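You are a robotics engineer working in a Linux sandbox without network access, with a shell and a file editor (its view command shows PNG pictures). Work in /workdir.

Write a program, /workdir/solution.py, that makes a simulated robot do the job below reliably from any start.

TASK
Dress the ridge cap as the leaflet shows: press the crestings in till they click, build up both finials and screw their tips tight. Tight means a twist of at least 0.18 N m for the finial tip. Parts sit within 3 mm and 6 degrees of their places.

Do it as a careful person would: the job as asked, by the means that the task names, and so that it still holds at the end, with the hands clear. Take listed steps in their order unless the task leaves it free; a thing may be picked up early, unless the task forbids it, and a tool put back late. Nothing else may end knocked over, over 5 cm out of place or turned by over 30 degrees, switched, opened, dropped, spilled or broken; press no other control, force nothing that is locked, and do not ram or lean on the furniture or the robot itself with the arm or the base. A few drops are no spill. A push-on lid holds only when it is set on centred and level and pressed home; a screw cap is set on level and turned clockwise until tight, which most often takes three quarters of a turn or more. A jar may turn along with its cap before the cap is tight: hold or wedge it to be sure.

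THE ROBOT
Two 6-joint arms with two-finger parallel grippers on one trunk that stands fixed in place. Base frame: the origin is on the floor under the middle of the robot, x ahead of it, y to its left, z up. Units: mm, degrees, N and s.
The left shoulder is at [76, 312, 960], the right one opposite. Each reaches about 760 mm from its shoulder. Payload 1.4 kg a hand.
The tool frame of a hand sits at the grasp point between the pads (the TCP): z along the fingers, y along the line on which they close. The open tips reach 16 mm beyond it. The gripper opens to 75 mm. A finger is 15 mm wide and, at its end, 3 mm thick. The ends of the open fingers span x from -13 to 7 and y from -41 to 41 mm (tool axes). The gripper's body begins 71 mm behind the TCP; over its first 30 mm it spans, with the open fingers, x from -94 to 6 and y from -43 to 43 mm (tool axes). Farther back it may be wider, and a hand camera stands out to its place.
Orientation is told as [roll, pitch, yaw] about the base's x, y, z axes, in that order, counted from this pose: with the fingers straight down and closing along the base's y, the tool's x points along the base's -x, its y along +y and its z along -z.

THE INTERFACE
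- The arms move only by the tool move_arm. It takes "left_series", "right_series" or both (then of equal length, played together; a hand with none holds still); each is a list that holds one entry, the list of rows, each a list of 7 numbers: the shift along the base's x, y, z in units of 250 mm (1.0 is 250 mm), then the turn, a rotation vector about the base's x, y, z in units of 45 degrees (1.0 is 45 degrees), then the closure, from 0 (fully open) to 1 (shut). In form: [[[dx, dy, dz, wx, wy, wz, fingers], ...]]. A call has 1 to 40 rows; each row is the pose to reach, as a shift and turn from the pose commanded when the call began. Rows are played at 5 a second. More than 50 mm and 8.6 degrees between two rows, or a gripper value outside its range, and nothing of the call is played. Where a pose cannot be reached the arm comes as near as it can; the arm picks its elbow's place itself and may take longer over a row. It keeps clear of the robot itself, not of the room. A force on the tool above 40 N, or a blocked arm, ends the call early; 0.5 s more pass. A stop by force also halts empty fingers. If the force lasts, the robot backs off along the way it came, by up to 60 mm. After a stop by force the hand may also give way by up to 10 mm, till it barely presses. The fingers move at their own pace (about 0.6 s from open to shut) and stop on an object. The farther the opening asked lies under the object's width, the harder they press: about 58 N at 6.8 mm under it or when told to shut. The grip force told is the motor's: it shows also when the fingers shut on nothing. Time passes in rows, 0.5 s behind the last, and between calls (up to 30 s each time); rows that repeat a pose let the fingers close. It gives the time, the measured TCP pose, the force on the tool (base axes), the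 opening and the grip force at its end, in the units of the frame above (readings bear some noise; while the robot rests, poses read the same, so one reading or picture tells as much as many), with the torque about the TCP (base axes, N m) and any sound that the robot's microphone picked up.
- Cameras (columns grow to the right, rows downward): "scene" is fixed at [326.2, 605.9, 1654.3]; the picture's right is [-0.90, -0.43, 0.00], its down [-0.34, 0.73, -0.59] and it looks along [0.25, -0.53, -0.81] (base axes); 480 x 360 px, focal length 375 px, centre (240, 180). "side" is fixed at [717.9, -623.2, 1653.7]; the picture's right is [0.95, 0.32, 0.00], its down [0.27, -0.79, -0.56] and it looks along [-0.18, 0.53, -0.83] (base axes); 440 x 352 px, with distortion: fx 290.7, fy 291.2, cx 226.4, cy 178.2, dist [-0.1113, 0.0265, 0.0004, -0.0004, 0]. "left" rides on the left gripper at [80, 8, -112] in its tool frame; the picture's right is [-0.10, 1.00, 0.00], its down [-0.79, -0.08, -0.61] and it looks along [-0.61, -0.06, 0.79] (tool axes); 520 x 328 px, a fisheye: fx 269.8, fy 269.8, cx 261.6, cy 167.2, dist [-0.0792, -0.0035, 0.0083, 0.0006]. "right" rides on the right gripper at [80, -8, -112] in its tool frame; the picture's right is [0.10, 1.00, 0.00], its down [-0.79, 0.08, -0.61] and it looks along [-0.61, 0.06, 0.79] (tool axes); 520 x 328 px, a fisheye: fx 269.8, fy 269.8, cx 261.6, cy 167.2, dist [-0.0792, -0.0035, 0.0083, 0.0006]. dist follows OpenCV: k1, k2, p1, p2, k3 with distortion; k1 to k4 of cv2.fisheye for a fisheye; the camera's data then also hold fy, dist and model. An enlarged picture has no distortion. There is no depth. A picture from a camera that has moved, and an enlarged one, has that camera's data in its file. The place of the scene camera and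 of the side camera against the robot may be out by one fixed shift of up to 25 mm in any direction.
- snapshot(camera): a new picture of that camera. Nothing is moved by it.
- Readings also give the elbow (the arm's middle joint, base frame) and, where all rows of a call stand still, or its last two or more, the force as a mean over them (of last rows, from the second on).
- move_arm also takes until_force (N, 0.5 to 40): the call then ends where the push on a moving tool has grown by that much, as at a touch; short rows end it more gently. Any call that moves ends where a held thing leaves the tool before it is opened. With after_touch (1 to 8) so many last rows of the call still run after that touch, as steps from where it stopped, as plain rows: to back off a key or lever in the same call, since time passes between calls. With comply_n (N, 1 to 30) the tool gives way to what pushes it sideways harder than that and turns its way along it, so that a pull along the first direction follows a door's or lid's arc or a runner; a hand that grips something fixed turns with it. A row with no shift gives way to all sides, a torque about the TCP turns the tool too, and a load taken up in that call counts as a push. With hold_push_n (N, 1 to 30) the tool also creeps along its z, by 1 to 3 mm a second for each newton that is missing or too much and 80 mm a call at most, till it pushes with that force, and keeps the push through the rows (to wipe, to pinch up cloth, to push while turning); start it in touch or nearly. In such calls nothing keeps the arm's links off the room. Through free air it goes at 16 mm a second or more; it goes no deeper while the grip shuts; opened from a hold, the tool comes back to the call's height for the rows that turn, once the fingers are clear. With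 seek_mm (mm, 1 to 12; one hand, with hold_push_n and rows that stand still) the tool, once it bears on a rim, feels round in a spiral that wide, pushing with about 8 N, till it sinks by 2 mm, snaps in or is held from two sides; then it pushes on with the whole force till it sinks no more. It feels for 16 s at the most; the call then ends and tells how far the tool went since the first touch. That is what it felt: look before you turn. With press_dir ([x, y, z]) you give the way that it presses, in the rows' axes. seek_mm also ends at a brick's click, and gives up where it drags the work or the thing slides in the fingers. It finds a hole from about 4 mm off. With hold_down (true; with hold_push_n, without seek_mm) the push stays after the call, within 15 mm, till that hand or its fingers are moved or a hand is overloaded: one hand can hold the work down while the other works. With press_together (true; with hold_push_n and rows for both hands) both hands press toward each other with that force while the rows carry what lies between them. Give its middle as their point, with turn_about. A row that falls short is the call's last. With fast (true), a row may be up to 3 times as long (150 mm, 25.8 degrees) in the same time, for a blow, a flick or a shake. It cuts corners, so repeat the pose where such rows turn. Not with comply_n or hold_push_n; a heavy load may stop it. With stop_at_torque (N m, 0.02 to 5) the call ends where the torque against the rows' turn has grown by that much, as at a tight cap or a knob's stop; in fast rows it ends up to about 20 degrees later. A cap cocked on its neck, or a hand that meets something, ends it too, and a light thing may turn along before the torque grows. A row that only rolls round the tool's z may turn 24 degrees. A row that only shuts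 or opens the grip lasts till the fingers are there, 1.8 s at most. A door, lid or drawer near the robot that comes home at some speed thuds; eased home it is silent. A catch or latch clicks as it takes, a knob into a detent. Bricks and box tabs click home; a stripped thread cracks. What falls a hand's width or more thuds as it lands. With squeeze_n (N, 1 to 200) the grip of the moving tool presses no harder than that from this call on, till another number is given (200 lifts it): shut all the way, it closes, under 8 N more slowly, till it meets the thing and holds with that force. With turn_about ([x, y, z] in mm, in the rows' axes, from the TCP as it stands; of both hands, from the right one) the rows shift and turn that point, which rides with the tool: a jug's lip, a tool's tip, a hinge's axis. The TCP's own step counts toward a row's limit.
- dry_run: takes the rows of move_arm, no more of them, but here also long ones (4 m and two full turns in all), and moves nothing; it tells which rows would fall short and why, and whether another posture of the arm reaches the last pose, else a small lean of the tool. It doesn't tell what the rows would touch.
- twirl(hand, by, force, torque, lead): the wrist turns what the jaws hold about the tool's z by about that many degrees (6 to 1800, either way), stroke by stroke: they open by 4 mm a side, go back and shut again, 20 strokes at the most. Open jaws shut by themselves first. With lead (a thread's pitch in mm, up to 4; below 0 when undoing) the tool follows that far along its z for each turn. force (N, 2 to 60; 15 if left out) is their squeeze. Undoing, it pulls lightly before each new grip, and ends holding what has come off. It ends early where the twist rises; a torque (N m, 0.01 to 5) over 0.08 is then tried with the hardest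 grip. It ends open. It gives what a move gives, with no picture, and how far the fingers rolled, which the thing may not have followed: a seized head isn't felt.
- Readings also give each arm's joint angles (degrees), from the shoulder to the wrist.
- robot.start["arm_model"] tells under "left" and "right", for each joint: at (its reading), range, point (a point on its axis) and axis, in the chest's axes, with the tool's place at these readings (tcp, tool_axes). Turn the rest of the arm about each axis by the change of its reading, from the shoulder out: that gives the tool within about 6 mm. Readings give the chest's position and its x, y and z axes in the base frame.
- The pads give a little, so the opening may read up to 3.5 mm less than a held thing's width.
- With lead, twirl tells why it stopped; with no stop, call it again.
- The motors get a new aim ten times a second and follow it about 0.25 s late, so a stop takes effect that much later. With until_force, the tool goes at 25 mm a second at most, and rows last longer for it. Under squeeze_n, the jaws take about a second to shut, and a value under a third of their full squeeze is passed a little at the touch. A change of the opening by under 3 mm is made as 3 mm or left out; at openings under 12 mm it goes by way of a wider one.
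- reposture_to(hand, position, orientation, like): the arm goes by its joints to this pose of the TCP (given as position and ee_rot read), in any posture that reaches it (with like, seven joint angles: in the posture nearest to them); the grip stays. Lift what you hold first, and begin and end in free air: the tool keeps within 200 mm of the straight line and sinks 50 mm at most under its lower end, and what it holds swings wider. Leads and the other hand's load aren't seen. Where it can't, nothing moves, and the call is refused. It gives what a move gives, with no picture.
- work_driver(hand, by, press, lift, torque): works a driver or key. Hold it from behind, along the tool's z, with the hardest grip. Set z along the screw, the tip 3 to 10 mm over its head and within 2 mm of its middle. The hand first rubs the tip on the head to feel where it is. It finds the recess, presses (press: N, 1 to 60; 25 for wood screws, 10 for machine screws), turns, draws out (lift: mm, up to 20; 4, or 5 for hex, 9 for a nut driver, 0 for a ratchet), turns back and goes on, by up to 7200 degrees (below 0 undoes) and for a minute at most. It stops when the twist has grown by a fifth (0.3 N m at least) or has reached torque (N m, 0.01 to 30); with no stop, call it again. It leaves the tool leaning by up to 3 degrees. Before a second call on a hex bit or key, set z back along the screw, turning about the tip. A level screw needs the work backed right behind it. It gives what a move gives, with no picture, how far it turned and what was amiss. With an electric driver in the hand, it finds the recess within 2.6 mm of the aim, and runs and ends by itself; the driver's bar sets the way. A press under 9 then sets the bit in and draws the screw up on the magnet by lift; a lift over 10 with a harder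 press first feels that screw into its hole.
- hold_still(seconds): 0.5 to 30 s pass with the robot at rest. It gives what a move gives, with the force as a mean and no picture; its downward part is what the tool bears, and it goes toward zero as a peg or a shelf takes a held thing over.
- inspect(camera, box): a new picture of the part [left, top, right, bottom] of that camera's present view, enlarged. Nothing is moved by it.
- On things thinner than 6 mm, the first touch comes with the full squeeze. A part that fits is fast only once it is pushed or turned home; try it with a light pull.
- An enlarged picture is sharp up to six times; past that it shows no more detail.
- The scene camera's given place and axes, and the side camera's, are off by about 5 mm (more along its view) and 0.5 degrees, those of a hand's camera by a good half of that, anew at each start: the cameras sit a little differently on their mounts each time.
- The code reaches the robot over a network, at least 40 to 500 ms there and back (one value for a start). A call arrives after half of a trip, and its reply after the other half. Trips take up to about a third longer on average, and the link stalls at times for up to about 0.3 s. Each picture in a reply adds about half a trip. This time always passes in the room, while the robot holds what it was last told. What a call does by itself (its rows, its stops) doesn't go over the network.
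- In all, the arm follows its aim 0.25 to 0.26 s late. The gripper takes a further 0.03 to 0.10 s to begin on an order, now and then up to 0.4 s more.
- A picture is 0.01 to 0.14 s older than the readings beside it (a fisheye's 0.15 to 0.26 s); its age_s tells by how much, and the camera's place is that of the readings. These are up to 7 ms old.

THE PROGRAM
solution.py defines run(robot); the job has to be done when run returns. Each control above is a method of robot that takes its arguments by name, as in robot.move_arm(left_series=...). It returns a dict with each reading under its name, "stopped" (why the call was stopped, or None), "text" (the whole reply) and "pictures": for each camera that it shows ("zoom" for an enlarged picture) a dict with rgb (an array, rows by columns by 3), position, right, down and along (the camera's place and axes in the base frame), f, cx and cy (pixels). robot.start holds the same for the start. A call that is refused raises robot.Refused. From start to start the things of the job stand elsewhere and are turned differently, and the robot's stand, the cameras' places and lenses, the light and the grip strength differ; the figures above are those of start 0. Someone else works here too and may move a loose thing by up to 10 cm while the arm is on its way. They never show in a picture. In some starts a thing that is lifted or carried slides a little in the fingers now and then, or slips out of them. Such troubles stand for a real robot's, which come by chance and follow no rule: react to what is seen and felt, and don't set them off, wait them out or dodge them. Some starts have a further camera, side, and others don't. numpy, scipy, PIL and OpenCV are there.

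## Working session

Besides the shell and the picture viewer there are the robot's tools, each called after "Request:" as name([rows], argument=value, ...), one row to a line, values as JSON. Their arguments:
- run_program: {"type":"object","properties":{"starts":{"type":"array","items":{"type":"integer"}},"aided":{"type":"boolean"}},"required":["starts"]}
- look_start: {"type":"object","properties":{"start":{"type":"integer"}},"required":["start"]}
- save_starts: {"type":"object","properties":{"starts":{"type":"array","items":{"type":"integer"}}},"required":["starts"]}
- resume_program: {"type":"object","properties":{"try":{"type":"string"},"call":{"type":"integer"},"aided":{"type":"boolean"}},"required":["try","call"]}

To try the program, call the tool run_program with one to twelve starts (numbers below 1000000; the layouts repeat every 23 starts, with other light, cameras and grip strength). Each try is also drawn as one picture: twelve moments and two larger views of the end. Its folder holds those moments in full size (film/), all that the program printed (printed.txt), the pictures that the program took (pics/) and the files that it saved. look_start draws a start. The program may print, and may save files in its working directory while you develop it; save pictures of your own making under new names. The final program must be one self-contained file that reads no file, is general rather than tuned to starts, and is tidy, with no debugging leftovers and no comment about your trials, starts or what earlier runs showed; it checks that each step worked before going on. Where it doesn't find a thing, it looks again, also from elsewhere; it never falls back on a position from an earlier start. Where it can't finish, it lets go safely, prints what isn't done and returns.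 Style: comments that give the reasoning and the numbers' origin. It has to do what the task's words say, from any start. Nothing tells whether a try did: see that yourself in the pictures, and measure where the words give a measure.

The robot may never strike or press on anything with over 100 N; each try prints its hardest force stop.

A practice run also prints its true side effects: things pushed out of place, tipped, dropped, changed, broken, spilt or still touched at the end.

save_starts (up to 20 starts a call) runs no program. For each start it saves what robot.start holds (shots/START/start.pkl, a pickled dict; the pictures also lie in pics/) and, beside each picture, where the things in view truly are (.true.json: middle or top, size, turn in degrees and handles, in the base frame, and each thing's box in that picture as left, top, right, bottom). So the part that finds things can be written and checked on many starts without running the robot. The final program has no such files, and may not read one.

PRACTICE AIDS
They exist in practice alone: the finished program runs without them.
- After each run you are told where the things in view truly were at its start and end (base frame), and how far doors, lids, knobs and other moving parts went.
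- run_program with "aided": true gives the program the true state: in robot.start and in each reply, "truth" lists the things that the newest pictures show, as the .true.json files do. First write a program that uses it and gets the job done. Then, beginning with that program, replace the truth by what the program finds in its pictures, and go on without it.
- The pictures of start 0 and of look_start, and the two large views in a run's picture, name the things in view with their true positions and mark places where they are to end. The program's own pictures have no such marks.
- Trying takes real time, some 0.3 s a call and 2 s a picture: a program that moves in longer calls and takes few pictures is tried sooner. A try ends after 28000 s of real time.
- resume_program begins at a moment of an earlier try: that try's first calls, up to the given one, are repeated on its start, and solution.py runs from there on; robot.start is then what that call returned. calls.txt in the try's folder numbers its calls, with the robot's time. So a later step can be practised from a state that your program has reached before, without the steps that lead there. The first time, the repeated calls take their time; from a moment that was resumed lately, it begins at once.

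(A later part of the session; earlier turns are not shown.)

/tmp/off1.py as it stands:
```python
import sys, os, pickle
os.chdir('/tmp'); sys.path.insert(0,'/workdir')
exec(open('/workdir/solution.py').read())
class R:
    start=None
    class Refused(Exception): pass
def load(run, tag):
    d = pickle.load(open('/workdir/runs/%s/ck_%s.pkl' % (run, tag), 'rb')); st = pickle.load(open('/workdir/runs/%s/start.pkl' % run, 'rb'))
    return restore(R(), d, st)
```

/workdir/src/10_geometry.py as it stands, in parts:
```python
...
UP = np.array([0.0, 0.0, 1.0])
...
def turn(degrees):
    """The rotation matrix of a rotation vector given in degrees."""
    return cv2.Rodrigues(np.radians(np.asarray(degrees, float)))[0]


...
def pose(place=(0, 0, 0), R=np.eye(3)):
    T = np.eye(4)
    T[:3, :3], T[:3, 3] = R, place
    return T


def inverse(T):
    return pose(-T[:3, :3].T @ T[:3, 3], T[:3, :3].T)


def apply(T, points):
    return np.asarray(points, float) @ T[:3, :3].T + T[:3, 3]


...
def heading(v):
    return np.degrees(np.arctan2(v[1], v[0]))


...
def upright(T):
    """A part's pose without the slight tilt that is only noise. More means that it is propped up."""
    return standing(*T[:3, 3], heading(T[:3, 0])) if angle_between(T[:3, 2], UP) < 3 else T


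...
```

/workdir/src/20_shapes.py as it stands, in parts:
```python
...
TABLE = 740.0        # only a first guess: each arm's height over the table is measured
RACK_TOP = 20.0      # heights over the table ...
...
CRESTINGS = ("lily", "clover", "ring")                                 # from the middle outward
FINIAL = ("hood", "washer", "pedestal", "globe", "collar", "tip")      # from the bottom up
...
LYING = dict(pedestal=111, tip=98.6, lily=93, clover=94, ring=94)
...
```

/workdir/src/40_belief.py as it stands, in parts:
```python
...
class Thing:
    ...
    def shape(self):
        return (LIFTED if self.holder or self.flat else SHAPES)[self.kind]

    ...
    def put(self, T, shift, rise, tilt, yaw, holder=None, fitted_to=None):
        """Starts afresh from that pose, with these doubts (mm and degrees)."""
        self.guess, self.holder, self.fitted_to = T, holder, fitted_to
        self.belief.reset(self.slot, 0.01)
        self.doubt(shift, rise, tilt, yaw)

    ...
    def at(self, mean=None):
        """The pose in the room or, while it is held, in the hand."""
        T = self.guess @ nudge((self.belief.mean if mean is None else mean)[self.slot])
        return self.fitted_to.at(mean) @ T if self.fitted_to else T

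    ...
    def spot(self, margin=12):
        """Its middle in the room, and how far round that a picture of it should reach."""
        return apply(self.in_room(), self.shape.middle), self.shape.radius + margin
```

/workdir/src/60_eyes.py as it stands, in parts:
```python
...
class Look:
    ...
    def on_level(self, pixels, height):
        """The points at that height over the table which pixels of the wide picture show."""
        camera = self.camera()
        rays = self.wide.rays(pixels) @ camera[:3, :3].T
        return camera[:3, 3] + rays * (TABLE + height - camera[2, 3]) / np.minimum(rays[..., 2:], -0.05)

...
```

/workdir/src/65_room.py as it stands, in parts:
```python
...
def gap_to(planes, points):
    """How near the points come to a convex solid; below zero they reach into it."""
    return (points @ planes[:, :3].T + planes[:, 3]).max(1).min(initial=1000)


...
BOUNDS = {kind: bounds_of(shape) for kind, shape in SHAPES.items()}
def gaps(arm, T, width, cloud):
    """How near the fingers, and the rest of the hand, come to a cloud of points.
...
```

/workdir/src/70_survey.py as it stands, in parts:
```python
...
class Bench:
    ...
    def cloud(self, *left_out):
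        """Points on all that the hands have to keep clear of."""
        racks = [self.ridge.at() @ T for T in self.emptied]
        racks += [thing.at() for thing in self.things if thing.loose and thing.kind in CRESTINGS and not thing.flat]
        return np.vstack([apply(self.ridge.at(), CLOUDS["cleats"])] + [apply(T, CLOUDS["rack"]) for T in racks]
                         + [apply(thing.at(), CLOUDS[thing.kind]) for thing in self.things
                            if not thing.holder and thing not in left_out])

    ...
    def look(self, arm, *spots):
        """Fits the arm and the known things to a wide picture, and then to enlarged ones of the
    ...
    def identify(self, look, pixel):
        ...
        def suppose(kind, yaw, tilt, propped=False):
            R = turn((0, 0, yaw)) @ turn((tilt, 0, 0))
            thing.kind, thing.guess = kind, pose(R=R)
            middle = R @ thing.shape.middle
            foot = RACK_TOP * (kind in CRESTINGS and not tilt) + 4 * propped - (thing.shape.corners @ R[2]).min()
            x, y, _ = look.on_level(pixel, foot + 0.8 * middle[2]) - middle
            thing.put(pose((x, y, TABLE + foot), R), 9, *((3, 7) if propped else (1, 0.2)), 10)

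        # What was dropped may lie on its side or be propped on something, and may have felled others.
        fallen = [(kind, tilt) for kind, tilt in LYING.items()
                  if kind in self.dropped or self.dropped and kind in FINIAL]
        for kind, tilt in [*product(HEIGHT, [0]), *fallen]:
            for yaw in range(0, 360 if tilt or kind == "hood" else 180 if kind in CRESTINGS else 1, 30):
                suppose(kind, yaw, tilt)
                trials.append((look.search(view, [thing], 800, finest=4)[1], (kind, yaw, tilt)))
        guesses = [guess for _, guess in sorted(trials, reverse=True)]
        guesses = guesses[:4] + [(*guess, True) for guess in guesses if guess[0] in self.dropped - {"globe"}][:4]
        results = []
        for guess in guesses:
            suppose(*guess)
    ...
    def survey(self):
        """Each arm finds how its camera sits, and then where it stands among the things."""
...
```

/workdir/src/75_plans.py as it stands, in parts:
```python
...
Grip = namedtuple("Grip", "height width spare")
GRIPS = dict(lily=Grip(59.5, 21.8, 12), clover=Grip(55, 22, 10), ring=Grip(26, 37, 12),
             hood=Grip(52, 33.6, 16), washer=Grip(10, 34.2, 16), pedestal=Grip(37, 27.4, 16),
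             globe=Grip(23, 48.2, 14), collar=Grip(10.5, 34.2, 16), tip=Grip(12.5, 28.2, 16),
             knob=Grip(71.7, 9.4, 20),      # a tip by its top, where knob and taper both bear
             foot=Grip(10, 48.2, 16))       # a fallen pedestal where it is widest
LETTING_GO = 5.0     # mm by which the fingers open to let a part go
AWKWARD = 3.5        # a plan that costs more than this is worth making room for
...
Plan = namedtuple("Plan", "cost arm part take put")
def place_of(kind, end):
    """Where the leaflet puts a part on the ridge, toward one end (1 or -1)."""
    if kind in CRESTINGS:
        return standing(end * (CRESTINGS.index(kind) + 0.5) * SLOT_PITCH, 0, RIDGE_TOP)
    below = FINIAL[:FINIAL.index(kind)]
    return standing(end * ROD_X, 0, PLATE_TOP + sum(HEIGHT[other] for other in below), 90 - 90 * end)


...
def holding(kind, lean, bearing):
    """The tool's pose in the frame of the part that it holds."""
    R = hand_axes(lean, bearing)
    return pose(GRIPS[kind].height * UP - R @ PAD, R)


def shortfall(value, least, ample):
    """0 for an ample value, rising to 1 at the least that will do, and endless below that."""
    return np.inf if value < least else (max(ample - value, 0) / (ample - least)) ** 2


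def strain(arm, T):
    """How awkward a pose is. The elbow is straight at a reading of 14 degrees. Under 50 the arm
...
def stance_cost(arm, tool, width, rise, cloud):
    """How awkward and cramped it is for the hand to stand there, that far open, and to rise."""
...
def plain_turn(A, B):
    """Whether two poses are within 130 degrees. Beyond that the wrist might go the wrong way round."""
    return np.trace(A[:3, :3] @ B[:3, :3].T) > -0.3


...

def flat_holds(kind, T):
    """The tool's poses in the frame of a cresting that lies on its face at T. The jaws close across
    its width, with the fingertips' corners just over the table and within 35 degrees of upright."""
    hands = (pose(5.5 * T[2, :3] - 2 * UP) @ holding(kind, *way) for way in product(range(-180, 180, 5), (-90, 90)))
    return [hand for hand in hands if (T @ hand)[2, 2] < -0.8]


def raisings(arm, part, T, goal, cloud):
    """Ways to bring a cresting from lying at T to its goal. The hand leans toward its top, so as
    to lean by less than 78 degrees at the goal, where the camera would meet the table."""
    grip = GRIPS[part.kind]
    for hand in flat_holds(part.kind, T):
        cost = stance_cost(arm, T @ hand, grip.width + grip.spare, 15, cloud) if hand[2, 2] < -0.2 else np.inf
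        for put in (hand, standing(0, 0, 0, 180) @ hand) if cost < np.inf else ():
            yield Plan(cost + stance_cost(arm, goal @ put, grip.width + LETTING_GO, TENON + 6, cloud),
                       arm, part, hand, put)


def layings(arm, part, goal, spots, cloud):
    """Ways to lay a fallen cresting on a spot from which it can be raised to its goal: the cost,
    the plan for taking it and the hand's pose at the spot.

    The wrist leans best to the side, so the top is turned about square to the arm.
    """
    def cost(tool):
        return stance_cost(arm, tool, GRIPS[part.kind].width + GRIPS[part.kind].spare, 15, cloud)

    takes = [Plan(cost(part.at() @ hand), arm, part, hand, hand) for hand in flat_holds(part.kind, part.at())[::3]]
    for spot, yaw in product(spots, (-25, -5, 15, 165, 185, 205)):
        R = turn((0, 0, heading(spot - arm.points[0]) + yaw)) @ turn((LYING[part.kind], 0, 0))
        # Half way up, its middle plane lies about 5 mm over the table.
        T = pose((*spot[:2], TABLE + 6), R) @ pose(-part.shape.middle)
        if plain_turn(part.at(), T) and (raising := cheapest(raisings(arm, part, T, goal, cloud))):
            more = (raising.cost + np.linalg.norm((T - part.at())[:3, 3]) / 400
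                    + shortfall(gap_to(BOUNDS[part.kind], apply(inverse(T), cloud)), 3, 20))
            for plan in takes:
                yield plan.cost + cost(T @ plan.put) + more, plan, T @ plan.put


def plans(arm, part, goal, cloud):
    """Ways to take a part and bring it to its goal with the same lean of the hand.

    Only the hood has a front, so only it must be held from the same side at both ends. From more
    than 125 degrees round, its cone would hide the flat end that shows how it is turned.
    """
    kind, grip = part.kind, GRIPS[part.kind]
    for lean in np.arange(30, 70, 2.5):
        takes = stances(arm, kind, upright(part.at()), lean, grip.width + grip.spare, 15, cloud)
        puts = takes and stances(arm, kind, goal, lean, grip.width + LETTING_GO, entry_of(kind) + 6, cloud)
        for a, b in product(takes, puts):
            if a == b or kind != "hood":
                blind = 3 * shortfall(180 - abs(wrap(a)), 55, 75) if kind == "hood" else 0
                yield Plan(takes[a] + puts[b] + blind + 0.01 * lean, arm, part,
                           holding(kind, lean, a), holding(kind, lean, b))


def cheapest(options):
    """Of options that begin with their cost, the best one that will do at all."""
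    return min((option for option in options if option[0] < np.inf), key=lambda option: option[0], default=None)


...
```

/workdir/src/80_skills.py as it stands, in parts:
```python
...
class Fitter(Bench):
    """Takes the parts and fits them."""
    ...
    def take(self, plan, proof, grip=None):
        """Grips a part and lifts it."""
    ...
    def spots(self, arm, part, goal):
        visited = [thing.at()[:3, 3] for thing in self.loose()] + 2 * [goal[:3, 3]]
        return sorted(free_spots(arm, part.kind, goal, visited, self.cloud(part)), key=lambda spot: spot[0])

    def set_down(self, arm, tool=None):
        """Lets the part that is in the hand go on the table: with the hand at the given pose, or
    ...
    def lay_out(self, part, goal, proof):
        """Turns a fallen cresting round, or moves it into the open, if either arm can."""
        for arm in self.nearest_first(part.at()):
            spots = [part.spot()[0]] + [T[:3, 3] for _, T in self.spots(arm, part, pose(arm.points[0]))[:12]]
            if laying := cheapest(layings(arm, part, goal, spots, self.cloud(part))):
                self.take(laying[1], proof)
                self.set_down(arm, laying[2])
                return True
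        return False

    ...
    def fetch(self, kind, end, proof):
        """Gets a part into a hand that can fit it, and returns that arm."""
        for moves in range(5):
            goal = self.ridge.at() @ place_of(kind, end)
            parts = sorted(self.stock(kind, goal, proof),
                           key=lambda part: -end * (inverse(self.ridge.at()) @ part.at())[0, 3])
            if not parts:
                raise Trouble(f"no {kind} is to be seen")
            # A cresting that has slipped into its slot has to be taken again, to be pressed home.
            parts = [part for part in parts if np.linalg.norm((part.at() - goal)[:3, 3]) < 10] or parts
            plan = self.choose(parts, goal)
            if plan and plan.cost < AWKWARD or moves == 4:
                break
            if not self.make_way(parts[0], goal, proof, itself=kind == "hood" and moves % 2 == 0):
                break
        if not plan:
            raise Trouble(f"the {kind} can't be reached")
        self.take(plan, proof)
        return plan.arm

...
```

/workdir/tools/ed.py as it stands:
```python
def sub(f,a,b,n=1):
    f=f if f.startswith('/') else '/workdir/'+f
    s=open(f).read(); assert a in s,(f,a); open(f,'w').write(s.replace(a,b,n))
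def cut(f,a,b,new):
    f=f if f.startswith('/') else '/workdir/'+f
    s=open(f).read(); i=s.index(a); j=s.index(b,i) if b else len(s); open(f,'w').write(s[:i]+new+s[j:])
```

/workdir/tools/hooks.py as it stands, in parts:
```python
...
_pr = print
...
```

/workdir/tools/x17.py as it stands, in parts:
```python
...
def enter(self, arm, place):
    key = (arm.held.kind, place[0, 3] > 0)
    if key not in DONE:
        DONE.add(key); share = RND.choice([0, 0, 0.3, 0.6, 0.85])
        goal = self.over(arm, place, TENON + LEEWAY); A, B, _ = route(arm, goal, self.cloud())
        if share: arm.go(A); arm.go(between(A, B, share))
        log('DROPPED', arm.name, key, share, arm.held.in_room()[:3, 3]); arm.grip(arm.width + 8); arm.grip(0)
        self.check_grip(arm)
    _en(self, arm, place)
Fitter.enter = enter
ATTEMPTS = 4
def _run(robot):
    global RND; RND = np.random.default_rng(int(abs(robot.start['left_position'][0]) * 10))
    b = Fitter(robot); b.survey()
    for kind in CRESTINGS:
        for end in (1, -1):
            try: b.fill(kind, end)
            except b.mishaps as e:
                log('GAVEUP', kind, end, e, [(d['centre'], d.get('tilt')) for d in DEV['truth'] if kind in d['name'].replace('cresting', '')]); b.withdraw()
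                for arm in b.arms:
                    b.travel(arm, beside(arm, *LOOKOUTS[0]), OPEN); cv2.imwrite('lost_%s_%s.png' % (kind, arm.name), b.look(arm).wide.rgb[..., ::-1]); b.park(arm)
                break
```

Request:
run_program(starts=[184,185,186,187,189,191], aided=true)

```text
start 184: the program ran to its end; ended at 1700 s after 1288 calls; force stops 0; side effects: none; picture: runs/067_start184/film.png
truly, at the start (base frame, mm): end hood middle [773.0, 346.0, 767.0], turned 68.0 degrees; weather washer middle [454.0, 254.0, 744.0], turned 76.0 degrees; finial pedestal middle [571.0, 234.0, 758.0], turned 84.0 degrees; finial globe middle [560.0, 321.0, 762.0], turned 56.0 degrees; finial collar middle [453.0, 318.0, 746.0], turned 77.0 degrees; end hood middle [676.0, -370.0, 767.0], turned -94.0 degrees; weather washer middle [650.0, -468.0, 744.0], turned -98.0 degrees; finial pedestal middle [459.0, -441.0, 758.0], turned -117.0 degrees; finial globe middle [574.0, -339.0, 762.0], turned -76.0 degrees; finial collar middle [494.0, -323.0, 746.0], turned -77.0 degrees; lily cresting middle [527.0, 68.0, 793.0], turned -97.0 degrees; clover cresting middle [518.0, -4.0, 783.0], turned -97.0 degrees; ring cresting middle [536.0, 139.0, 774.0], turned -97.0 degrees; finial tip middle [538.0, 441.0, 779.0], turned -117.0 degrees; lily cresting middle [514.0, -238.0, 793.0], turned -99.0 degrees; clover cresting middle [537.0, -96.0, 783.0], turned -99.0 degrees
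truly, at the end (base frame, mm): end hood middle [773.0, 346.0, 767.0], turned 68.0 degrees; weather washer middle [454.0, 254.0, 744.0], turned 76.0 degrees; finial pedestal middle [571.0, 234.0, 758.0], turned 84.0 degrees; finial globe middle [560.0, 321.0, 762.0], turned 56.0 degrees; finial collar middle [453.0, 318.0, 746.0], turned 77.0 degrees; end hood middle [676.0, -370.0, 767.0], turned -94.0 degrees; weather washer middle [650.0, -468.0, 744.0], turned -98.0 degrees; finial pedestal middle [459.0, -441.0, 758.0], turned -117.0 degrees; finial globe middle [574.0, -339.0, 762.0], turned -76.0 degrees; finial collar middle [494.0, -323.0, 746.0], turned -77.0 degrees; lily cresting middle [589.0, 88.0, 746.0], turned -4.0 degrees; clover cresting middle [548.0, 12.0, 757.0], turned -83.0 degrees; ring cresting middle [587.0, 106.0, 754.0], turned -112.0 degrees; finial tip middle [538.0, 441.0, 779.0], turned -117.0 degrees; lily cresting middle [670.0, -25.0, 825.0], turned -90.0 degrees; clover cresting middle [670.0, 25.0, 816.0], turned -90.0 degrees
Trying again: the lily isn't in the hand.
Trying again: no lily is to be seen.
Trying again: no lily is to be seen.
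Trying again: no lily is to be seen.
Trying again: the clover isn't in the hand.
Trying again: the clover isn't where it was.
Trying again: the clover can't be reached.
Trying again: the clover can't be reached.
Trying again: the ring isn't in the hand.
Trying again: no ring is to be seen.
Trying again: no ring is to be seen.
Trying again: no ring is to be seen.

start 185: the program ran to its end; ended at 1210 s after 841 calls; force stops 0; side effects: none; picture: runs/067_start185/film.png
truly, at the start (base frame, mm): end hood middle [737.0, 316.0, 767.0], turned 76.0 degrees; weather washer middle [450.0, 264.0, 744.0], turned 91.0 degrees; finial pedestal middle [573.0, 277.0, 758.0], turned 98.0 degrees; finial globe middle [581.0, 378.0, 762.0], turned 124.0 degrees; finial collar middle [500.0, 339.0, 746.0], turned 74.0 degrees; end hood middle [685.0, -429.0, 767.0], turned -64.0 degrees; weather washer middle [550.0, -427.0, 744.0], turned -87.0 degrees; finial pedestal middle [478.0, -451.0, 758.0], turned -119.0 degrees; finial globe middle [558.0, -327.0, 762.0], turned -85.0 degrees; finial collar middle [436.0, -308.0, 746.0], turned -92.0 degrees; lily cresting middle [548.0, 81.0, 793.0], turned -99.0 degrees; clover cresting middle [536.0, 10.0, 783.0], turned -99.0 degrees; ring cresting middle [559.0, 152.0, 774.0], turned -99.0 degrees; finial tip middle [612.0, 449.0, 779.0], turned -66.0 degrees; lily cresting middle [558.0, -231.0, 793.0], turned -70.0 degrees; clover cresting middle [509.0, -96.0, 783.0], turned -70.0 degrees
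truly, at the end (base frame, mm): end hood middle [737.0, 316.0, 767.0], turned 76.0 degrees; weather washer middle [450.0, 264.0, 744.0], turned 91.0 degrees; finial pedestal middle [573.0, 277.0, 758.0], turned 98.0 degrees; finial globe middle [581.0, 378.0, 762.0], turned 124.0 degrees; finial collar middle [500.0, 339.0, 746.0], turned 74.0 degrees; end hood middle [685.0, -429.0, 767.0], turned -64.0 degrees; weather washer middle [550.0, -427.0, 744.0], turned -87.0 degrees; finial pedestal middle [478.0, -451.0, 758.0], turned -119.0 degrees; finial globe middle [558.0, -327.0, 762.0], turned -85.0 degrees; finial collar middle [436.0, -308.0, 746.0], turned -92.0 degrees; lily cresting middle [603.0, 21.0, 764.0], turned -81.0 degrees; clover cresting middle [561.0, -55.0, 746.0], turned -104.0 degrees; ring cresting middle [596.0, 84.0, 754.0], turned -137.0 degrees; finial tip middle [612.0, 449.0, 779.0], turned -66.0 degrees; lily cresting middle [670.0, -25.0, 825.0], turned -90.0 degrees; clover cresting middle [670.0, 25.0, 816.0], turned -90.0 degrees
Trying again: the lily isn't in the hand.
Trying again: no lily is to be seen.
Trying again: no lily is to be seen.
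Trying again: no lily is to be seen.
Trying again: the clover isn't in the hand.
Trying again: the clover can't be reached.
Trying again: the clover can't be reached.
Trying again: the clover can't be reached.
Trying again: the ring isn't in the hand.
Trying again: the ring isn't where it was.
Trying again: the ring can't be reached.

start 186: the program ran to its end; ended at 1821 s after 1059 calls; force stops 0; side effects: none; picture: runs/067_start186/film.png
truly, at the start (base frame, mm): end hood middle [765.0, 298.0, 767.0], turned 54.0 degrees; weather washer middle [451.0, 246.0, 744.0], turned 113.0 degrees; finial pedestal middle [561.0, 126.0, 758.0], turned 119.0 degrees; finial globe middle [551.0, 354.0, 762.0], turned 84.0 degrees; finial collar middle [547.0, 289.0, 746.0], turned 82.0 degrees; end hood middle [749.0, -373.0, 767.0], turned -84.0 degrees; weather washer middle [611.0, -492.0, 744.0], turned -118.0 degrees; finial pedestal middle [504.0, -464.0, 758.0], turned -99.0 degrees; finial globe middle [552.0, -339.0, 762.0], turned -103.0 degrees; finial collar middle [459.0, -332.0, 746.0], turned -73.0 degrees; lily cresting middle [477.0, 85.0, 793.0], turned -87.0 degrees; clover cresting middle [480.0, 13.0, 783.0], turned -87.0 degrees; ring cresting middle [473.0, 157.0, 774.0], turned -87.0 degrees; finial tip middle [486.0, 364.0, 779.0], turned -66.0 degrees; lily cresting middle [494.0, -249.0, 793.0], turned -101.0 degrees; clover cresting middle [522.0, -108.0, 783.0], turned -101.0 degrees
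truly, at the end (base frame, mm): end hood middle [765.0, 298.0, 767.0], turned 54.0 degrees; weather washer middle [451.0, 246.0, 744.0], turned 113.0 degrees; finial pedestal middle [561.0, 126.0, 758.0], turned 119.0 degrees; finial globe middle [551.0, 354.0, 762.0], turned 84.0 degrees; finial collar middle [547.0, 289.0, 746.0], turned 82.0 degrees; end hood middle [749.0, -373.0, 767.0], turned -84.0 degrees; weather washer middle [611.0, -492.0, 744.0], turned -118.0 degrees; finial pedestal middle [504.0, -464.0, 758.0], turned -99.0 degrees; finial globe middle [552.0, -339.0, 762.0], turned -103.0 degrees; finial collar middle [459.0, -332.0, 746.0], turned -73.0 degrees; lily cresting middle [536.0, -10.0, 764.0], turned 75.0 degrees; clover cresting middle [518.0, 37.0, 754.0], turned -17.0 degrees; ring cresting middle [529.0, 85.0, 765.0], turned -84.0 degrees; finial tip middle [486.0, 364.0, 779.0], turned -66.0 degrees; lily cresting middle [670.0, -25.0, 825.0], turned -90.0 degrees; clover cresting middle [670.0, 25.0, 816.0], turned -90.0 degrees
Trying again: the lily isn't in the hand.
Trying again: the lily isn't where it was.
Trying again: no lily is to be seen.
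Trying again: the lily isn't where it was.
Trying again: the clover isn't in the hand.
Trying again: the clover isn't in the hand.
Trying again: the clover isn't in the hand.
Trying again: the clover isn't where it was.
Trying again: the clover isn't in the hand.
Trying again: the clover isn't where it was.
Trying again: the ring isn't in the hand.
Trying again: the ring isn't where it was.
Trying again: the ring isn't in the hand.

start 187: the program ran to its end; ended at 1343 s after 848 calls; force stops 0; side effects: none; picture: runs/067_start187/film.png
truly, at the start (base frame, mm): end hood middle [737.0, 342.0, 767.0], turned 80.0 degrees; weather washer middle [461.0, 220.0, 744.0], turned 59.0 degrees; finial pedestal middle [554.0, 237.0, 758.0], turned 75.0 degrees; finial globe middle [553.0, 310.0, 762.0], turned 92.0 degrees; finial collar middle [476.0, 289.0, 746.0], turned 75.0 degrees; end hood middle [741.0, -367.0, 767.0], turned -87.0 degrees; weather washer middle [545.0, -469.0, 744.0], turned -85.0 degrees; finial pedestal middle [462.0, -432.0, 758.0], turned -73.0 degrees; finial globe middle [562.0, -301.0, 762.0], turned -99.0 degrees; finial collar middle [549.0, -373.0, 746.0], turned -101.0 degrees; lily cresting middle [495.0, 66.0, 793.0], turned -108.0 degrees; clover cresting middle [472.0, -2.0, 783.0], turned -108.0 degrees; ring cresting middle [517.0, 134.0, 774.0], turned -108.0 degrees; finial tip middle [565.0, 456.0, 779.0], turned -96.0 degrees; lily cresting middle [479.0, -242.0, 793.0], turned -96.0 degrees; clover cresting middle [493.0, -99.0, 783.0], turned -96.0 degrees
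truly, at the end (base frame, mm): end hood middle [737.0, 342.0, 767.0], turned 80.0 degrees; weather washer middle [461.0, 220.0, 744.0], turned 59.0 degrees; finial pedestal middle [554.0, 237.0, 758.0], turned 75.0 degrees; finial globe middle [553.0, 310.0, 762.0], turned 92.0 degrees; finial collar middle [476.0, 289.0, 746.0], turned 75.0 degrees; end hood middle [741.0, -367.0, 767.0], turned -87.0 degrees; weather washer middle [545.0, -469.0, 744.0], turned -85.0 degrees; finial pedestal middle [462.0, -432.0, 758.0], turned -73.0 degrees; finial globe middle [562.0, -301.0, 762.0], turned -99.0 degrees; finial collar middle [577.0, -397.0, 746.0], turned -97.0 degrees; lily cresting middle [670.0, -75.0, 825.0], turned 91.0 degrees; clover cresting middle [588.0, 11.0, 777.0], turned -98.0 degrees; ring cresting middle [670.0, 75.0, 806.0], turned -90.0 degrees; finial tip middle [565.0, 456.0, 779.0], turned -96.0 degrees; lily cresting middle [670.0, -25.0, 825.0], turned -90.0 degrees; clover cresting middle [670.0, 25.0, 816.0], turned -89.0 degrees
Trying again: the lily isn't in the hand.
Trying again: the lily isn't in the hand.
Trying again: the clover isn't in the hand.
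Trying again: no clover is to be seen.
Trying again: no clover is to be seen.
Trying again: no clover is to be seen.
Trying again: the ring isn't in the hand.
Trying again: the ring isn't in the hand.

start 189: the program ran to its end; ended at 882 s after 703 calls; force stops 0; side effects: none; picture: runs/067_start189/film.png
truly, at the start (base frame, mm): end hood middle [683.0, 263.0, 767.0], turned 93.0 degrees; weather washer middle [479.0, 234.0, 744.0], turned 87.0 degrees; finial pedestal middle [559.0, 288.0, 758.0], turned 71.0 degrees; finial globe middle [584.0, 368.0, 762.0], turned 89.0 degrees; finial collar middle [449.0, 294.0, 746.0], turned 90.0 degrees; end hood middle [695.0, -418.0, 767.0], turned -95.0 degrees; weather washer middle [453.0, -474.0, 744.0], turned -98.0 degrees; finial pedestal middle [503.0, -408.0, 758.0], turned -110.0 degrees; finial globe middle [553.0, -320.0, 762.0], turned -89.0 degrees; finial collar middle [445.0, -329.0, 746.0], turned -96.0 degrees; lily cresting middle [515.0, 79.0, 793.0], turned -109.0 degrees; clover cresting middle [492.0, 10.0, 783.0], turned -109.0 degrees; ring cresting middle [539.0, 147.0, 774.0], turned -109.0 degrees; finial tip middle [437.0, 400.0, 779.0], turned -92.0 degrees; lily cresting middle [457.0, -245.0, 793.0], turned -92.0 degrees; clover cresting middle [461.0, -101.0, 783.0], turned -92.0 degrees
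truly, at the end (base frame, mm): end hood middle [683.0, 263.0, 767.0], turned 93.0 degrees; weather washer middle [479.0, 234.0, 744.0], turned 87.0 degrees; finial pedestal middle [559.0, 288.0, 758.0], turned 71.0 degrees; finial globe middle [584.0, 368.0, 762.0], turned 89.0 degrees; finial collar middle [449.0, 294.0, 746.0], turned 90.0 degrees; end hood middle [695.0, -418.0, 767.0], turned -95.0 degrees; weather washer middle [453.0, -474.0, 744.0], turned -98.0 degrees; finial pedestal middle [503.0, -408.0, 758.0], turned -110.0 degrees; finial globe middle [553.0, -320.0, 762.0], turned -89.0 degrees; finial collar middle [445.0, -329.0, 746.0], turned -96.0 degrees; lily cresting middle [670.0, -75.0, 825.0], turned -91.0 degrees; clover cresting middle [540.0, 14.0, 746.0], turned -10.0 degrees; ring cresting middle [670.0, 75.0, 806.0], turned -89.0 degrees; finial tip middle [437.0, 400.0, 779.0], turned -92.0 degrees; lily cresting middle [670.0, -25.0, 825.0], turned -91.0 degrees; clover cresting middle [670.0, 25.0, 816.0], turned -89.0 degrees
Trying again: the lily isn't in the hand.
Trying again: the lily isn't in the hand.
Trying again: the clover isn't in the hand.
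Trying again: the clover can't be reached.
Trying again: the clover can't be reached.
Trying again: the clover can't be reached.
Trying again: the ring isn't in the hand.
Trying again: the ring isn't in the hand.

start 191: the program ran to its end; ended at 1172 s after 930 calls; force stops 0; side effects: ridge ring0 on the floor; picture: runs/067_start191/film.png
truly, at the start (base frame, mm): end hood middle [758.0, 357.0, 767.0], turned 107.0 degrees; weather washer middle [477.0, 251.0, 744.0], turned 68.0 degrees; finial pedestal middle [564.0, 263.0, 758.0], turned 67.0 degrees; finial globe middle [640.0, 278.0, 762.0], turned 74.0 degrees; finial collar middle [501.0, 348.0, 746.0], turned 66.0 degrees; end hood middle [681.0, -483.0, 767.0], turned -98.0 degrees; weather washer middle [537.0, -438.0, 744.0], turned -95.0 degrees; finial pedestal middle [468.0, -448.0, 758.0], turned -91.0 degrees; finial globe middle [630.0, -383.0, 762.0], turned -87.0 degrees; finial collar middle [578.0, -253.0, 746.0], turned -90.0 degrees; lily cresting middle [471.0, 70.0, 793.0], turned -80.0 degrees; clover cresting middle [483.0, -1.0, 783.0], turned -80.0 degrees; ring cresting middle [459.0, 141.0, 774.0], turned -80.0 degrees; finial tip middle [603.0, 425.0, 779.0], turned -103.0 degrees; lily cresting middle [512.0, -233.0, 793.0], turned -93.0 degrees; clover cresting middle [520.0, -89.0, 783.0], turned -93.0 degrees
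truly, at the end (base frame, mm): end hood middle [758.0, 357.0, 767.0], turned 107.0 degrees; weather washer middle [477.0, 251.0, 744.0], turned 68.0 degrees; finial pedestal middle [564.0, 263.0, 758.0], turned 67.0 degrees; finial globe middle [640.0, 278.0, 762.0], turned 74.0 degrees; finial collar middle [501.0, 348.0, 746.0], turned 66.0 degrees; end hood middle [681.0, -483.0, 767.0], turned -98.0 degrees; weather washer middle [537.0, -438.0, 744.0], turned -95.0 degrees; finial pedestal middle [468.0, -448.0, 758.0], turned -91.0 degrees; finial globe middle [630.0, -383.0, 762.0], turned -87.0 degrees; finial collar middle [578.0, -253.0, 746.0], turned -90.0 degrees; lily cresting middle [670.0, -25.0, 825.0], turned -90.0 degrees; clover cresting middle [670.0, 25.0, 816.0], turned -90.0 degrees; ring cresting middle [659.0, 555.0, 6.0], turned -30.0 degrees; finial tip middle [603.0, 425.0, 779.0], turned -103.0 degrees; lily cresting middle [670.0, -75.0, 825.0], turned -90.0 degrees; clover cresting middle [602.0, -108.0, 785.0], turned -91.0 degrees
Trying again: the lily isn't in the hand.
Trying again: the lily isn't in the hand.
Trying again: the clover isn't in the hand.
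Trying again: the clover isn't in the hand.
Trying again: no clover is to be seen.
Trying again: no clover is to be seen.
Trying again: the ring isn't in the hand.
Trying again: no ring is to be seen.
Trying again: no ring is to be seen.
Trying again: no ring is to be seen.
```

```bash
cd /workdir; W=150 ./E 067 "DROPPED|LAY|LAID|Error|TROUBLE|FITTED|GAVEUP" 40 | sed -e 's/FITTED \([a-z]* -\?1\).*proof \([0-9.]*\).*TRUE \(\[[^]]*\]\).*/FITTED \1 \2 \3/' -e 's/Trying again: //' | grep -v "isn't in the hand" | cut -c1-150
```

```text
== runs/067_start184
[94 133s] DROPPED right ('lily', np.True_) 0.6 [604.67 29.72 831.99]
[217 241s] FITTED lily 1 [ 0.04 -0.05 0.33 0.03 -0.02 -0.04] proof 0.49 [670, -25, 825] yaw -90 tilt 0 z [778, 873] err [-4.92 22.09 -2.15]
[286 314s] TROUBLE no lily is to be seen.
[356 392s] TROUBLE no lily is to be seen.
[443 503s] TROUBLE no lily is to be seen.
[513 581s] GAVEUP lily -1 no lily is to be seen [([607, 88, 757], 96), ([670, -25, 825], 0)]
[552 619s] DROPPED left ('clover', np.True_) 0.85 [639.18 45.95 905.83]
[664 756s] FITTED clover 1 [ 0.02 -0.06 0.19 0.02 -0.03 0.01] proof 0.59 [670, 25, 816] yaw -90 tilt 0 z [778, 853] err [-6.74 21.73 -2.54]
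[670 762s] TROUBLE the clover isn't where it was.
[750 875s] TROUBLE the clover can't be reached.
[768 919s] TROUBLE the clover can't be reached.
[768 919s] GAVEUP clover -1 the clover can't be reached [([547, 12, 758], 69), ([670, 25, 816], 0)]
[803 956s] DROPPED left ('ring', np.True_) 0.6 [606.13 125.16 948.06]
[939 1142s] FITTED ring 1 [-0.02 -0.09 0.08 0.02 -0.04 -0.01] proof 0.65 
[1019 1260s] TROUBLE no ring is to be seen.
[1098 1375s] TROUBLE no ring is to be seen.
[1196 1536s] TROUBLE no ring is to be seen.
[1276 1653s] GAVEUP ring -1 no ring is to be seen [([587, 106, 754], 95)]
== runs/067_start185
[83 115s] DROPPED right ('lily', np.True_) 0.6 [608.48 10.33 831.56]
[204 223s] FITTED lily 1 [-0.01 -0.05 0.36 0.02 0.02 0.03] proof 0.50 [670, -25, 825] yaw -90 tilt 0 z [778, 873] err [-8.67 -7.64 -2.36]
[269 285s] TROUBLE no lily is to be seen.
[334 349s] TROUBLE no lily is to be seen.
[414 444s] TROUBLE no lily is to be seen.
[477 508s] GAVEUP lily -1 no lily is to be seen [([604, 18, 765], 61), ([670, -25, 825], 0)]
[516 543s] DROPPED left ('clover', np.True_) 0.6 [609.47 7.25 904.93]
[570 606s] FITTED clover 1 [-0.07 -0.07 0.47 0.02 0. -0.01] proof 0.73 [670, 25, 816] yaw -90 tilt 0 z [778, 853] err [ -7.38 -12.28 -2.71]
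[570 606s] LAYOUT clover [527.5 -58.7 748.54] top [ 0.96 -0.26 -0.08] ([561, -55, 746], 'yaw', -104, 'tilt', 94, 'err', array([-10.32, -10.03, 0.73]))
[570 623s] LAID False
[570 623s] TROUBLE the clover can't be reached.
[570 623s] LAYOUT clover [527.5 -58.7 748.54] top [ 0.96 -0.26 -0.08] ([561, -55, 746], 'yaw', -104, 'tilt', 94, 'err', array([-10.32, -10.03, 0.73]))
[570 644s] LAID False
[570 644s] TROUBLE the clover can't be reached.
[588 696s] LAYOUT clover [527.7 -58.89 748.55] top [ 0.96 -0.26 -0.08] ([561, -55, 746], 'yaw', -104, 'tilt', 94, 'err', array([-10.11, -10.22, 0.73])
[588 712s] LAID False
[588 712s] TROUBLE the clover can't be reached.
[588 713s] LAYOUT clover [527.7 -58.89 748.55] top [ 0.96 -0.26 -0.08] ([561, -55, 746], 'yaw', -104, 'tilt', 94, 'err', array([-10.11, -10.22, 0.73])
[588 730s] LAID False
[588 730s] GAVEUP clover -1 the clover can't be reached [([561, -55, 746], 94), ([670, 25, 816], 0)]
[621 775s] DROPPED left ('ring', np.True_) 0.6 [612.89 93.57 955.02]
[662 831s] TROUBLE the ring isn't where it was.
[756 995s] TROUBLE the ring can't be reached.
[829 1104s] GAVEUP ring 1 the ring can't be reached [([596, 84, 754], 68)]
== runs/067_start186
[105 155s] DROPPED right ('lily', np.True_) 0.3 [539.63 40.2 853.4 ]
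[191 254s] FITTED lily 1 [-0.06 -0.04 0.53 0.04 -0.03 0.02] proof 0.64 [670, -25, 825] yaw -90 tilt 0 z [778, 873] err [ 5.62 -10.14 -2.12]
[196 262s] TROUBLE the lily isn't where it was.
[299 430s] TROUBLE no lily is to be seen.
[351 523s] TROUBLE the lily isn't where it was.
[447 680s] GAVEUP lily -1 no lily is to be seen [([534, -11, 764], 91), ([670, -25, 825], 0)]
[480 717s] DROPPED left ('clover', np.True_) 0 [490.77 1.25 801.01]
[730 1142s] FITTED clover 1 [-0. -0.12 0.4 0.03 -0.02 0.02] proof 0.61 [670, 25, 816] yaw -90 tilt 0 z [778, 853] err [ 9.7 -14.34 -2.72]
[735 1148s] TROUBLE the clover isn't where it was.
[846 1343s] TROUBLE the clover isn't where it was.
[934 1464s] DROPPED left ('ring', np.True_) 0.3 [540.79 120.97 939. ]
[952 1491s] TROUBLE the ring isn't where it was.
[1045 1655s] GAVEUP ring 1 the ring isn't where it was [([529, 85, 765], 88)]
== runs/067_start187
[81 130s] DROPPED right ('lily', np.True_) 0.85 [631.9 -19.75 836.59]
[156 212s] FITTED lily 1 [-0.06 -0.06 0.34 0.09 0.02 -0.03] proof 0.54 [670, -25, 825] yaw -90 tilt 0 z [778, 873] err [-9.13 -3.39 -2.39]
[156 213s] LAYOUT lily [511.78 -60.23 750.67] top [ 0.44 -0.9 -0.07] ([538, -86, 746], 'yaw', 25, 'tilt', 93, 'err', array([-11.73, -3.78, 2.24])) 0.6
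[200 270s] LAID True
[234 308s] DROPPED right ('lily', np.False_) 0.3 [ 512.66 -351.67 888.84]
[301 390s] FITTED lily -1 [-0.04 -0.11 0.24 0.09 0.04 0.05] proof 0.62 [670, -75, 825] yaw 90 tilt 0 z [778, 873] err [-9.82 -3.43 -2.45]
[326 418s] DROPPED left ('clover', np.True_) 0.6 [579.28 11.94 896.71]
[433 535s] FITTED clover 1 [ 0.07 -0. 0.29 0.03 0.01 -0.01] proof 0.54 [670, 25, 816] yaw -90 tilt 0 z [778, 853] err [-10.89 -2.28 -2.61]
[491 596s] TROUBLE no clover is to be seen.
[548 656s] TROUBLE no clover is to be seen.
[624 760s] TROUBLE no clover is to be seen.
[681 822s] GAVEUP clover -1 no clover is to be seen [([588, 11, 777], 0), ([670, 25, 816], 0)]
[711 861s] DROPPED left ('ring', np.True_) 0 [507.8 130.87 804.36]
[768 940s] FITTED ring 1 [-0.03 0.05 0.09 -0. 0.03 0.04] proof 0.69 [670, 75, 806] yaw -90 tilt 0 z [778, 834] err [-11.8 -2.13 -2.45]
[790 964s] DROPPED right ('ring', np.False_) 0.3 [ 525.06 -174.79 812.44]
[848 1041s] FITTED ring -1 [ 0.03 -0.03 0.47 0.01 -0.01 -0.02] proof 0.72 
== runs/067_start189
[88 123s] DROPPED right ('lily', np.True_) 0.6 [601.86 11.25 822.47]
[188 206s] FITTED lily 1 [ 0.07 -0.05 0.37 0.02 -0.03 -0.04] proof 0.49 [670, -25, 825] yaw -91 tilt 0 z [778, 873] err [-5.31 1.44 -2.38]
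[188 206s] LAYOUT lily [583.45 -91.89 751.7 ] top [-0.45 -0.89 -0.08] ([573, -123, 749], 'yaw', 152, 'tilt', 96, 'err', array([-4.34, 1.73, -0.01])) 0
[229 251s] LAID True
[273 295s] DROPPED right ('lily', np.False_) 0 [531.28 -87.04 785.22]
[343 373s] FITTED lily -1 [-0.02 0.01 0.08 -0. 0.02 -0. ] proof 0.62 [670, -75, 825] yaw -91 tilt 0 z [778, 873] err [-4.68 1.75 -2.64]
[365 394s] DROPPED left ('clover', np.True_) 0.85 [633.91 21.68 911.31]
[427 457s] FITTED clover 1 [ 0.03 -0.01 0.28 0.03 0.02 -0.01] proof 0.56 [670, 25, 816] yaw -90 tilt 0 z [778, 853] err [-6.65 2.33 -2.27]
[427 457s] LAYOUT clover [529.53 -8.5 748.07] top [ 0.16 0.98 -0.06] ([540, 14, 746], 'yaw', -10, 'tilt', 94, 'err', array([-6.56, 1.24, 0.58])) 0.68
[427 474s] LAID False
[427 474s] TROUBLE the clover can't be reached.
[427 474s] LAYOUT clover [529.53 -8.5 748.07] top [ 0.16 0.98 -0.06] ([540, 14, 746], 'yaw', -10, 'tilt', 94, 'err', array([-6.56, 1.24, 0.58])) 0.68
[427 490s] LAID False
[427 490s] TROUBLE the clover can't be reached.
[447 536s] LAYOUT clover [529.58 -8.67 748.06] top [ 0.16 0.98 -0.06] ([540, 14, 746], 'yaw', -10, 'tilt', 94, 'err', array([-6.5 , 1.07, 0.56])) 0.68
[447 554s] LAID False
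[447 554s] TROUBLE the clover can't be reached.
[447 554s] LAYOUT clover [529.58 -8.67 748.06] top [ 0.16 0.98 -0.06] ([540, 14, 746], 'yaw', -10, 'tilt', 94, 'err', array([-6.5 , 1.07, 0.56])) 0.68
[447 573s] LAID False
[447 573s] GAVEUP clover -1 the clover can't be reached [([540, 14, 746], 94), ([670, 25, 816], 0)]
[483 618s] DROPPED left ('ring', np.True_) 0 [531.96 146.38 804.96]
```

```bash
cd /workdir; ls /tmp/bash_jobs.*/ 2>/dev/null | tail -2; for d in runs/0{43,46,50,57,60}_*; do awk -v d=$d '/PLAN /{p=$0; split($1,a,"["); n0=a[2]} /TAKEN/{t=$1} /LINED|ENTER/{l=$1} /left the tool|isn.t in the hand/{ split($1,a,"["); if (a[2]-last>3) {split(p,q," "); print d, $1, q[4], "plan@" n0, "taken@" t, "lined@" l}; last=a[2]}' $d/log.txt; done | cut -c1-120
```

```text
1b2c2c46e7b7
runs/043_start29 [638 washer plan@621 taken@[607 lined@[566
runs/043_start7 [669 globe plan@650 taken@[625 lined@[641
runs/046_start51 [505 washer plan@484 taken@[504 lined@[475
runs/046_start52 [444 hood plan@426 taken@[411 lined@[375
runs/046_start55 [600 hood plan@576 taken@[599 lined@[456
runs/050_start70 [723 globe plan@702 taken@[722 lined@[693
runs/050_start73 [586 hood plan@567 taken@[513 lined@[479
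runs/050_start73 [590 hood plan@567 taken@[588 lined@[479
runs/050_start74 [411 hood plan@381 taken@[410 lined@[371
runs/050_start74 [450 hood plan@422 taken@[449 lined@[371
runs/050_start80 [616 pedestal plan@598 taken@[574 lined@[589
runs/050_start80 [645 pedestal plan@627 taken@[574 lined@[589
runs/057_start124 [704 pedestal plan@686 taken@[703 lined@[677
runs/060_start165 [332 ring plan@313 taken@[280 lined@[303
runs/060_start166 [421 hood plan@395 taken@[420 lined@[385
runs/060_start170 [784 globe plan@761 taken@[783 lined@[752
```

```bash
cd /workdir && cat > /tmp/t1.py <<'EOF'
exec(open('/tmp/off1.py').read())
import glob
for run, n in (('067_start189', 427), ('067_start185', 570)):
    b = load(run, 'trouble%d' % n)
    part = [t for t in b.things if t.flat and t.kind == 'clover'][0]; goal = b.ridge.at() @ place_of('clover', -1); cloud = b.cloud(part)
    for arm in b.arms:
        ok = []
        for hand in flat_holds('clover', part.at()):
            T = part.at() @ hand
            if strain(arm, T) < np.inf: ok.append((round(-np.degrees(np.arcsin(T[2,0]))), round(float(strain(arm, T)),1), np.round(gaps(arm, T, 32, cloud)).tolist()))
        _pr(run, arm.name, 'r %.0f' % np.linalg.norm((part.spot()[0] - arm.points[0])[:2]), ok)
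        _pr('  goal', [round(float(min(stance_cost(arm, goal @ holding('clover', lean, s), 27, 20, cloud) for s in (90,-90))),1) for lean in range(55,85,5)])
        sp = [T[:3,3] for _, T in b.spots(arm, part, pose(arm.points[0]))[:12]]
        _pr('  spots r', [round(np.linalg.norm((s - arm.points[0])[:2])) for s in sp])
EOF
python3 /tmp/t1.py
```

```text
067_start189 left r 552 [(24, 1.2, [-2.0, 22.0]), (29, 0.8, [-2.0, 15.0]), (34, 0.5, [-2.0, 9.0]), (-34, 0.3, [-7.0, -15.0]), (-29, 0.3, [-6.0, -15.0]), (-24, 0.4, [-6.0, -9.0]), (-19, 0.5, [-6.0, -2.0]), (-14, 0.6, [-2.0, 5.0]), (-9, 0.9, [-1.0, 14.0]), (-4, 1.3, [-1.0, 22.0])]
  goal [inf, inf, inf, inf, inf, inf]
  spots r [450, 480, 480, 480, 450, 510, 510, 510, 420, 510, 510, 480]
067_start189 right r 569 [(36, 1.3, [0.0, 31.0])]
  goal [0.0, 0.0, 0.0, 0.0, 0.0, 0.0]
  spots r [480, 480, 510, 510, 510, 540, 540, 480, 510, 510, 540, 480]
067_start185 left r 612 []
  goal [inf, inf, inf, inf, inf, inf]
  spots r [450, 450, 480, 480, 510, 510, 510, 420, 480, 540, 540, 450]
067_start185 right r 544 [(26, 1.0, [-1.0, 14.0]), (31, 0.2, [-1.0, 20.0]), (36, 0.0, [-1.0, 26.0])]
  goal [0.0, 0.0, 0.2, 1.8, inf, inf]
  spots r [480, 510, 510, 510, 480, 510, 540, 540, 480, 570, 570, 570]
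```

```bash
cd /workdir && PYTHONPATH=tools python3 - <<'EOF'
from ed import *
f='src/70_survey.py'
sub(f,'''            foot = RACK_TOP * (kind in CRESTINGS and not tilt) + 4 * propped - (thing.shape.corners @ R[2]).min()
            x, y, _ = look.on_level(pixel, foot + 0.8 * middle[2]) - middle
            thing.put(pose((x, y, TABLE + foot), R), 9, *((3, 7) if propped else (1, 0.2)), 10)
''','''            # A cresting falls by the racks and cleats, which are higher than what props other parts.
            rise = (10 if kind in CRESTINGS else 4) if propped else RACK_TOP * (kind in CRESTINGS and not tilt)
            foot = rise - (thing.shape.corners @ R[2]).min()
            x, y, _ = look.on_level(pixel, foot + 0.8 * middle[2]) - middle
            thing.put(pose((x, y, TABLE + foot), R), 9, *((0.75 * rise, 7) if propped else (1, 0.2)), 10)
''')
sub(f,'''        fallen = [(kind, tilt) for kind, tilt in LYING.items()
                  if kind in self.dropped or self.dropped and kind in FINIAL]
''','''        fallen = [(kind, tilt) for kind, tilt in LYING.items() if self.dropped and kind in FINIAL]
        fallen += [(kind, LYING[kind] + slope) for kind in self.dropped & set(CRESTINGS) for slope in (-28, 0, 20)]
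''')
f='src/75_plans.py'
sub(f,'''             foot=Grip(10, 48.2, 16))       # a fallen pedestal where it is widest
''','''             foot=Grip(10, 48.2, 16),       # a fallen pedestal where it is widest
             sole=Grip(5, 48, 12))          # and a fallen cresting
''')
cut(f,'def flat_holds(kind','def raisings(','''def flat_holds(grip, T):
    """The tool's poses in the frame of a cresting that lies on its face at T. The jaws close across
    its width, with the fingertips' corners just over the table and within 35 degrees of upright."""
    hands = (pose(5.5 * T[2, :3] - 2 * UP) @ holding(grip, *way) for way in product(range(-180, 180, 5), (-90, 90)))
    return [hand for hand in hands if (T @ hand)[2, 2] < -0.8]


''')
cut(f,'def layings(arm','def plans(arm, part, goal, cloud):','''def layings(arm, part, goal, spots, cloud):
    """Ways to lay a fallen cresting on a spot from which it can be raised to its goal: the cost,
    the grip, the plan for taking it and the hand's pose at the spot.

    The wrist leans best to the side, so the top is turned about square to the arm.
    """
    def cost(grip, tool):
        return stance_cost(arm, tool, GRIPS[grip].width + GRIPS[grip].spare, 15, cloud)

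    takes = [(grip, Plan(cost(grip, part.at() @ hand), arm, part, hand, hand))
             for grip in ("sole", part.kind) for hand in flat_holds(grip, part.at())[::2]]
    takes = sorted(takes, key=lambda take: take[1].cost)[:8]
    for spot, yaw in product(spots, (-25, -5, 15, 165, 185, 205)):
        R = turn((0, 0, heading(spot - arm.points[0]) + yaw)) @ turn((LYING[part.kind], 0, 0))
        # Half way up, its middle plane lies about 5 mm over the table.
        T = pose((*spot[:2], TABLE + 6), R) @ pose(-part.shape.middle)
        if plain_turn(part.at(), T) and (raising := cheapest(raisings(arm, part, T, goal, cloud))):
            more = (raising.cost + np.linalg.norm((T - part.at())[:3, 3]) / 400
                    + shortfall(gap_to(BOUNDS[part.kind], apply(inverse(T), cloud)), 3, 20))
            for grip, plan in takes:
                if (T @ plan.put)[2, 2] < -0.8:
                    yield plan.cost + cost(grip, T @ plan.put) + more, grip, plan, T @ plan.put


''')
f='src/80_skills.py'
sub(f,'''                self.take(laying[1], proof)
                self.set_down(arm, laying[2])
''','''                _, grip, plan, tool = laying
                self.take(plan, proof, grip)
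                self.set_down(arm, tool)
''')
sub(f,'''            # A cresting that has slipped into its slot has to be taken again, to be pressed home.
            parts = [part for part in parts if np.linalg.norm((part.at() - goal)[:3, 3]) < 10] or parts
''','''            # A cresting that has slipped is taken again, even from its slot, where it isn't yet home.
            parts = [part for part in parts if part.flat or np.linalg.norm((part.at() - goal)[:3, 3]) < 10] or parts
''')
EOF
python3 - <<'EOF'
import re
s=open('/workdir/tools/x17.py').read()
s=s.replace("share = RND.choice([0, 0, 0.3, 0.6, 0.85])","share = RND.choice([0, 0.1, 0.2, 0.35, 0.6])").replace("key = (arm.held.kind, place[0, 3] > 0)","key = (arm.held.kind, int(place[0, 3] > 0))")
s=s.replace("if key not in DONE:","if key not in DONE and key[1] == WHICH[key[0]]:").replace("    b = Fitter(robot); b.survey()","    global WHICH; WHICH = {k: RND.integers(2) for k in CRESTINGS}\n    b = Fitter(robot); b.survey()").replace("ATTEMPTS = 4","ATTEMPTS = 5")
open('/workdir/tools/x17.py','w').write(s)
EOF
./build.sh tools/x17.py; awk 'length>120{print FILENAME": "FNR}' src/*.py; cat > /tmp/t1.py <<'EOF'
exec(open('/tmp/off1.py').read())
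for run, n in (('067_start189', 427), ('067_start185', 570)):
    b = load(run, 'trouble%d' % n)
    part = [t for t in b.things if t.flat and t.kind == 'clover'][0]; cloud = b.cloud(part)
    for arm, end in product(b.arms, (1, -1)):
        goal = b.ridge.at() @ place_of('clover', end); t0 = time.time()
        spots = [part.spot()[0]] + [T[:3, 3] for _, T in b.spots(arm, part, pose(arm.points[0]))[:12]]
        r = cheapest(layings(arm, part, goal, spots, b.cloud(part, *[t for t in b.things if t.kind == 'clover'])))
        _pr(run, arm.name, end, r and (round(r[0], 1), r[1], r[3][:3, 3].round()), '%.0fs' % (time.time() - t0))
EOF
python3 /tmp/t1.py
```

```text
067_start189 left 1 None 10s
067_start189 left -1 None 8s
067_start189 right 1 None 10s
067_start189 right -1 None 10s
067_start185 left 1 None 13s
067_start185 left -1 None 8s
067_start185 right 1 None 12s
067_start185 right -1 None 12s
```

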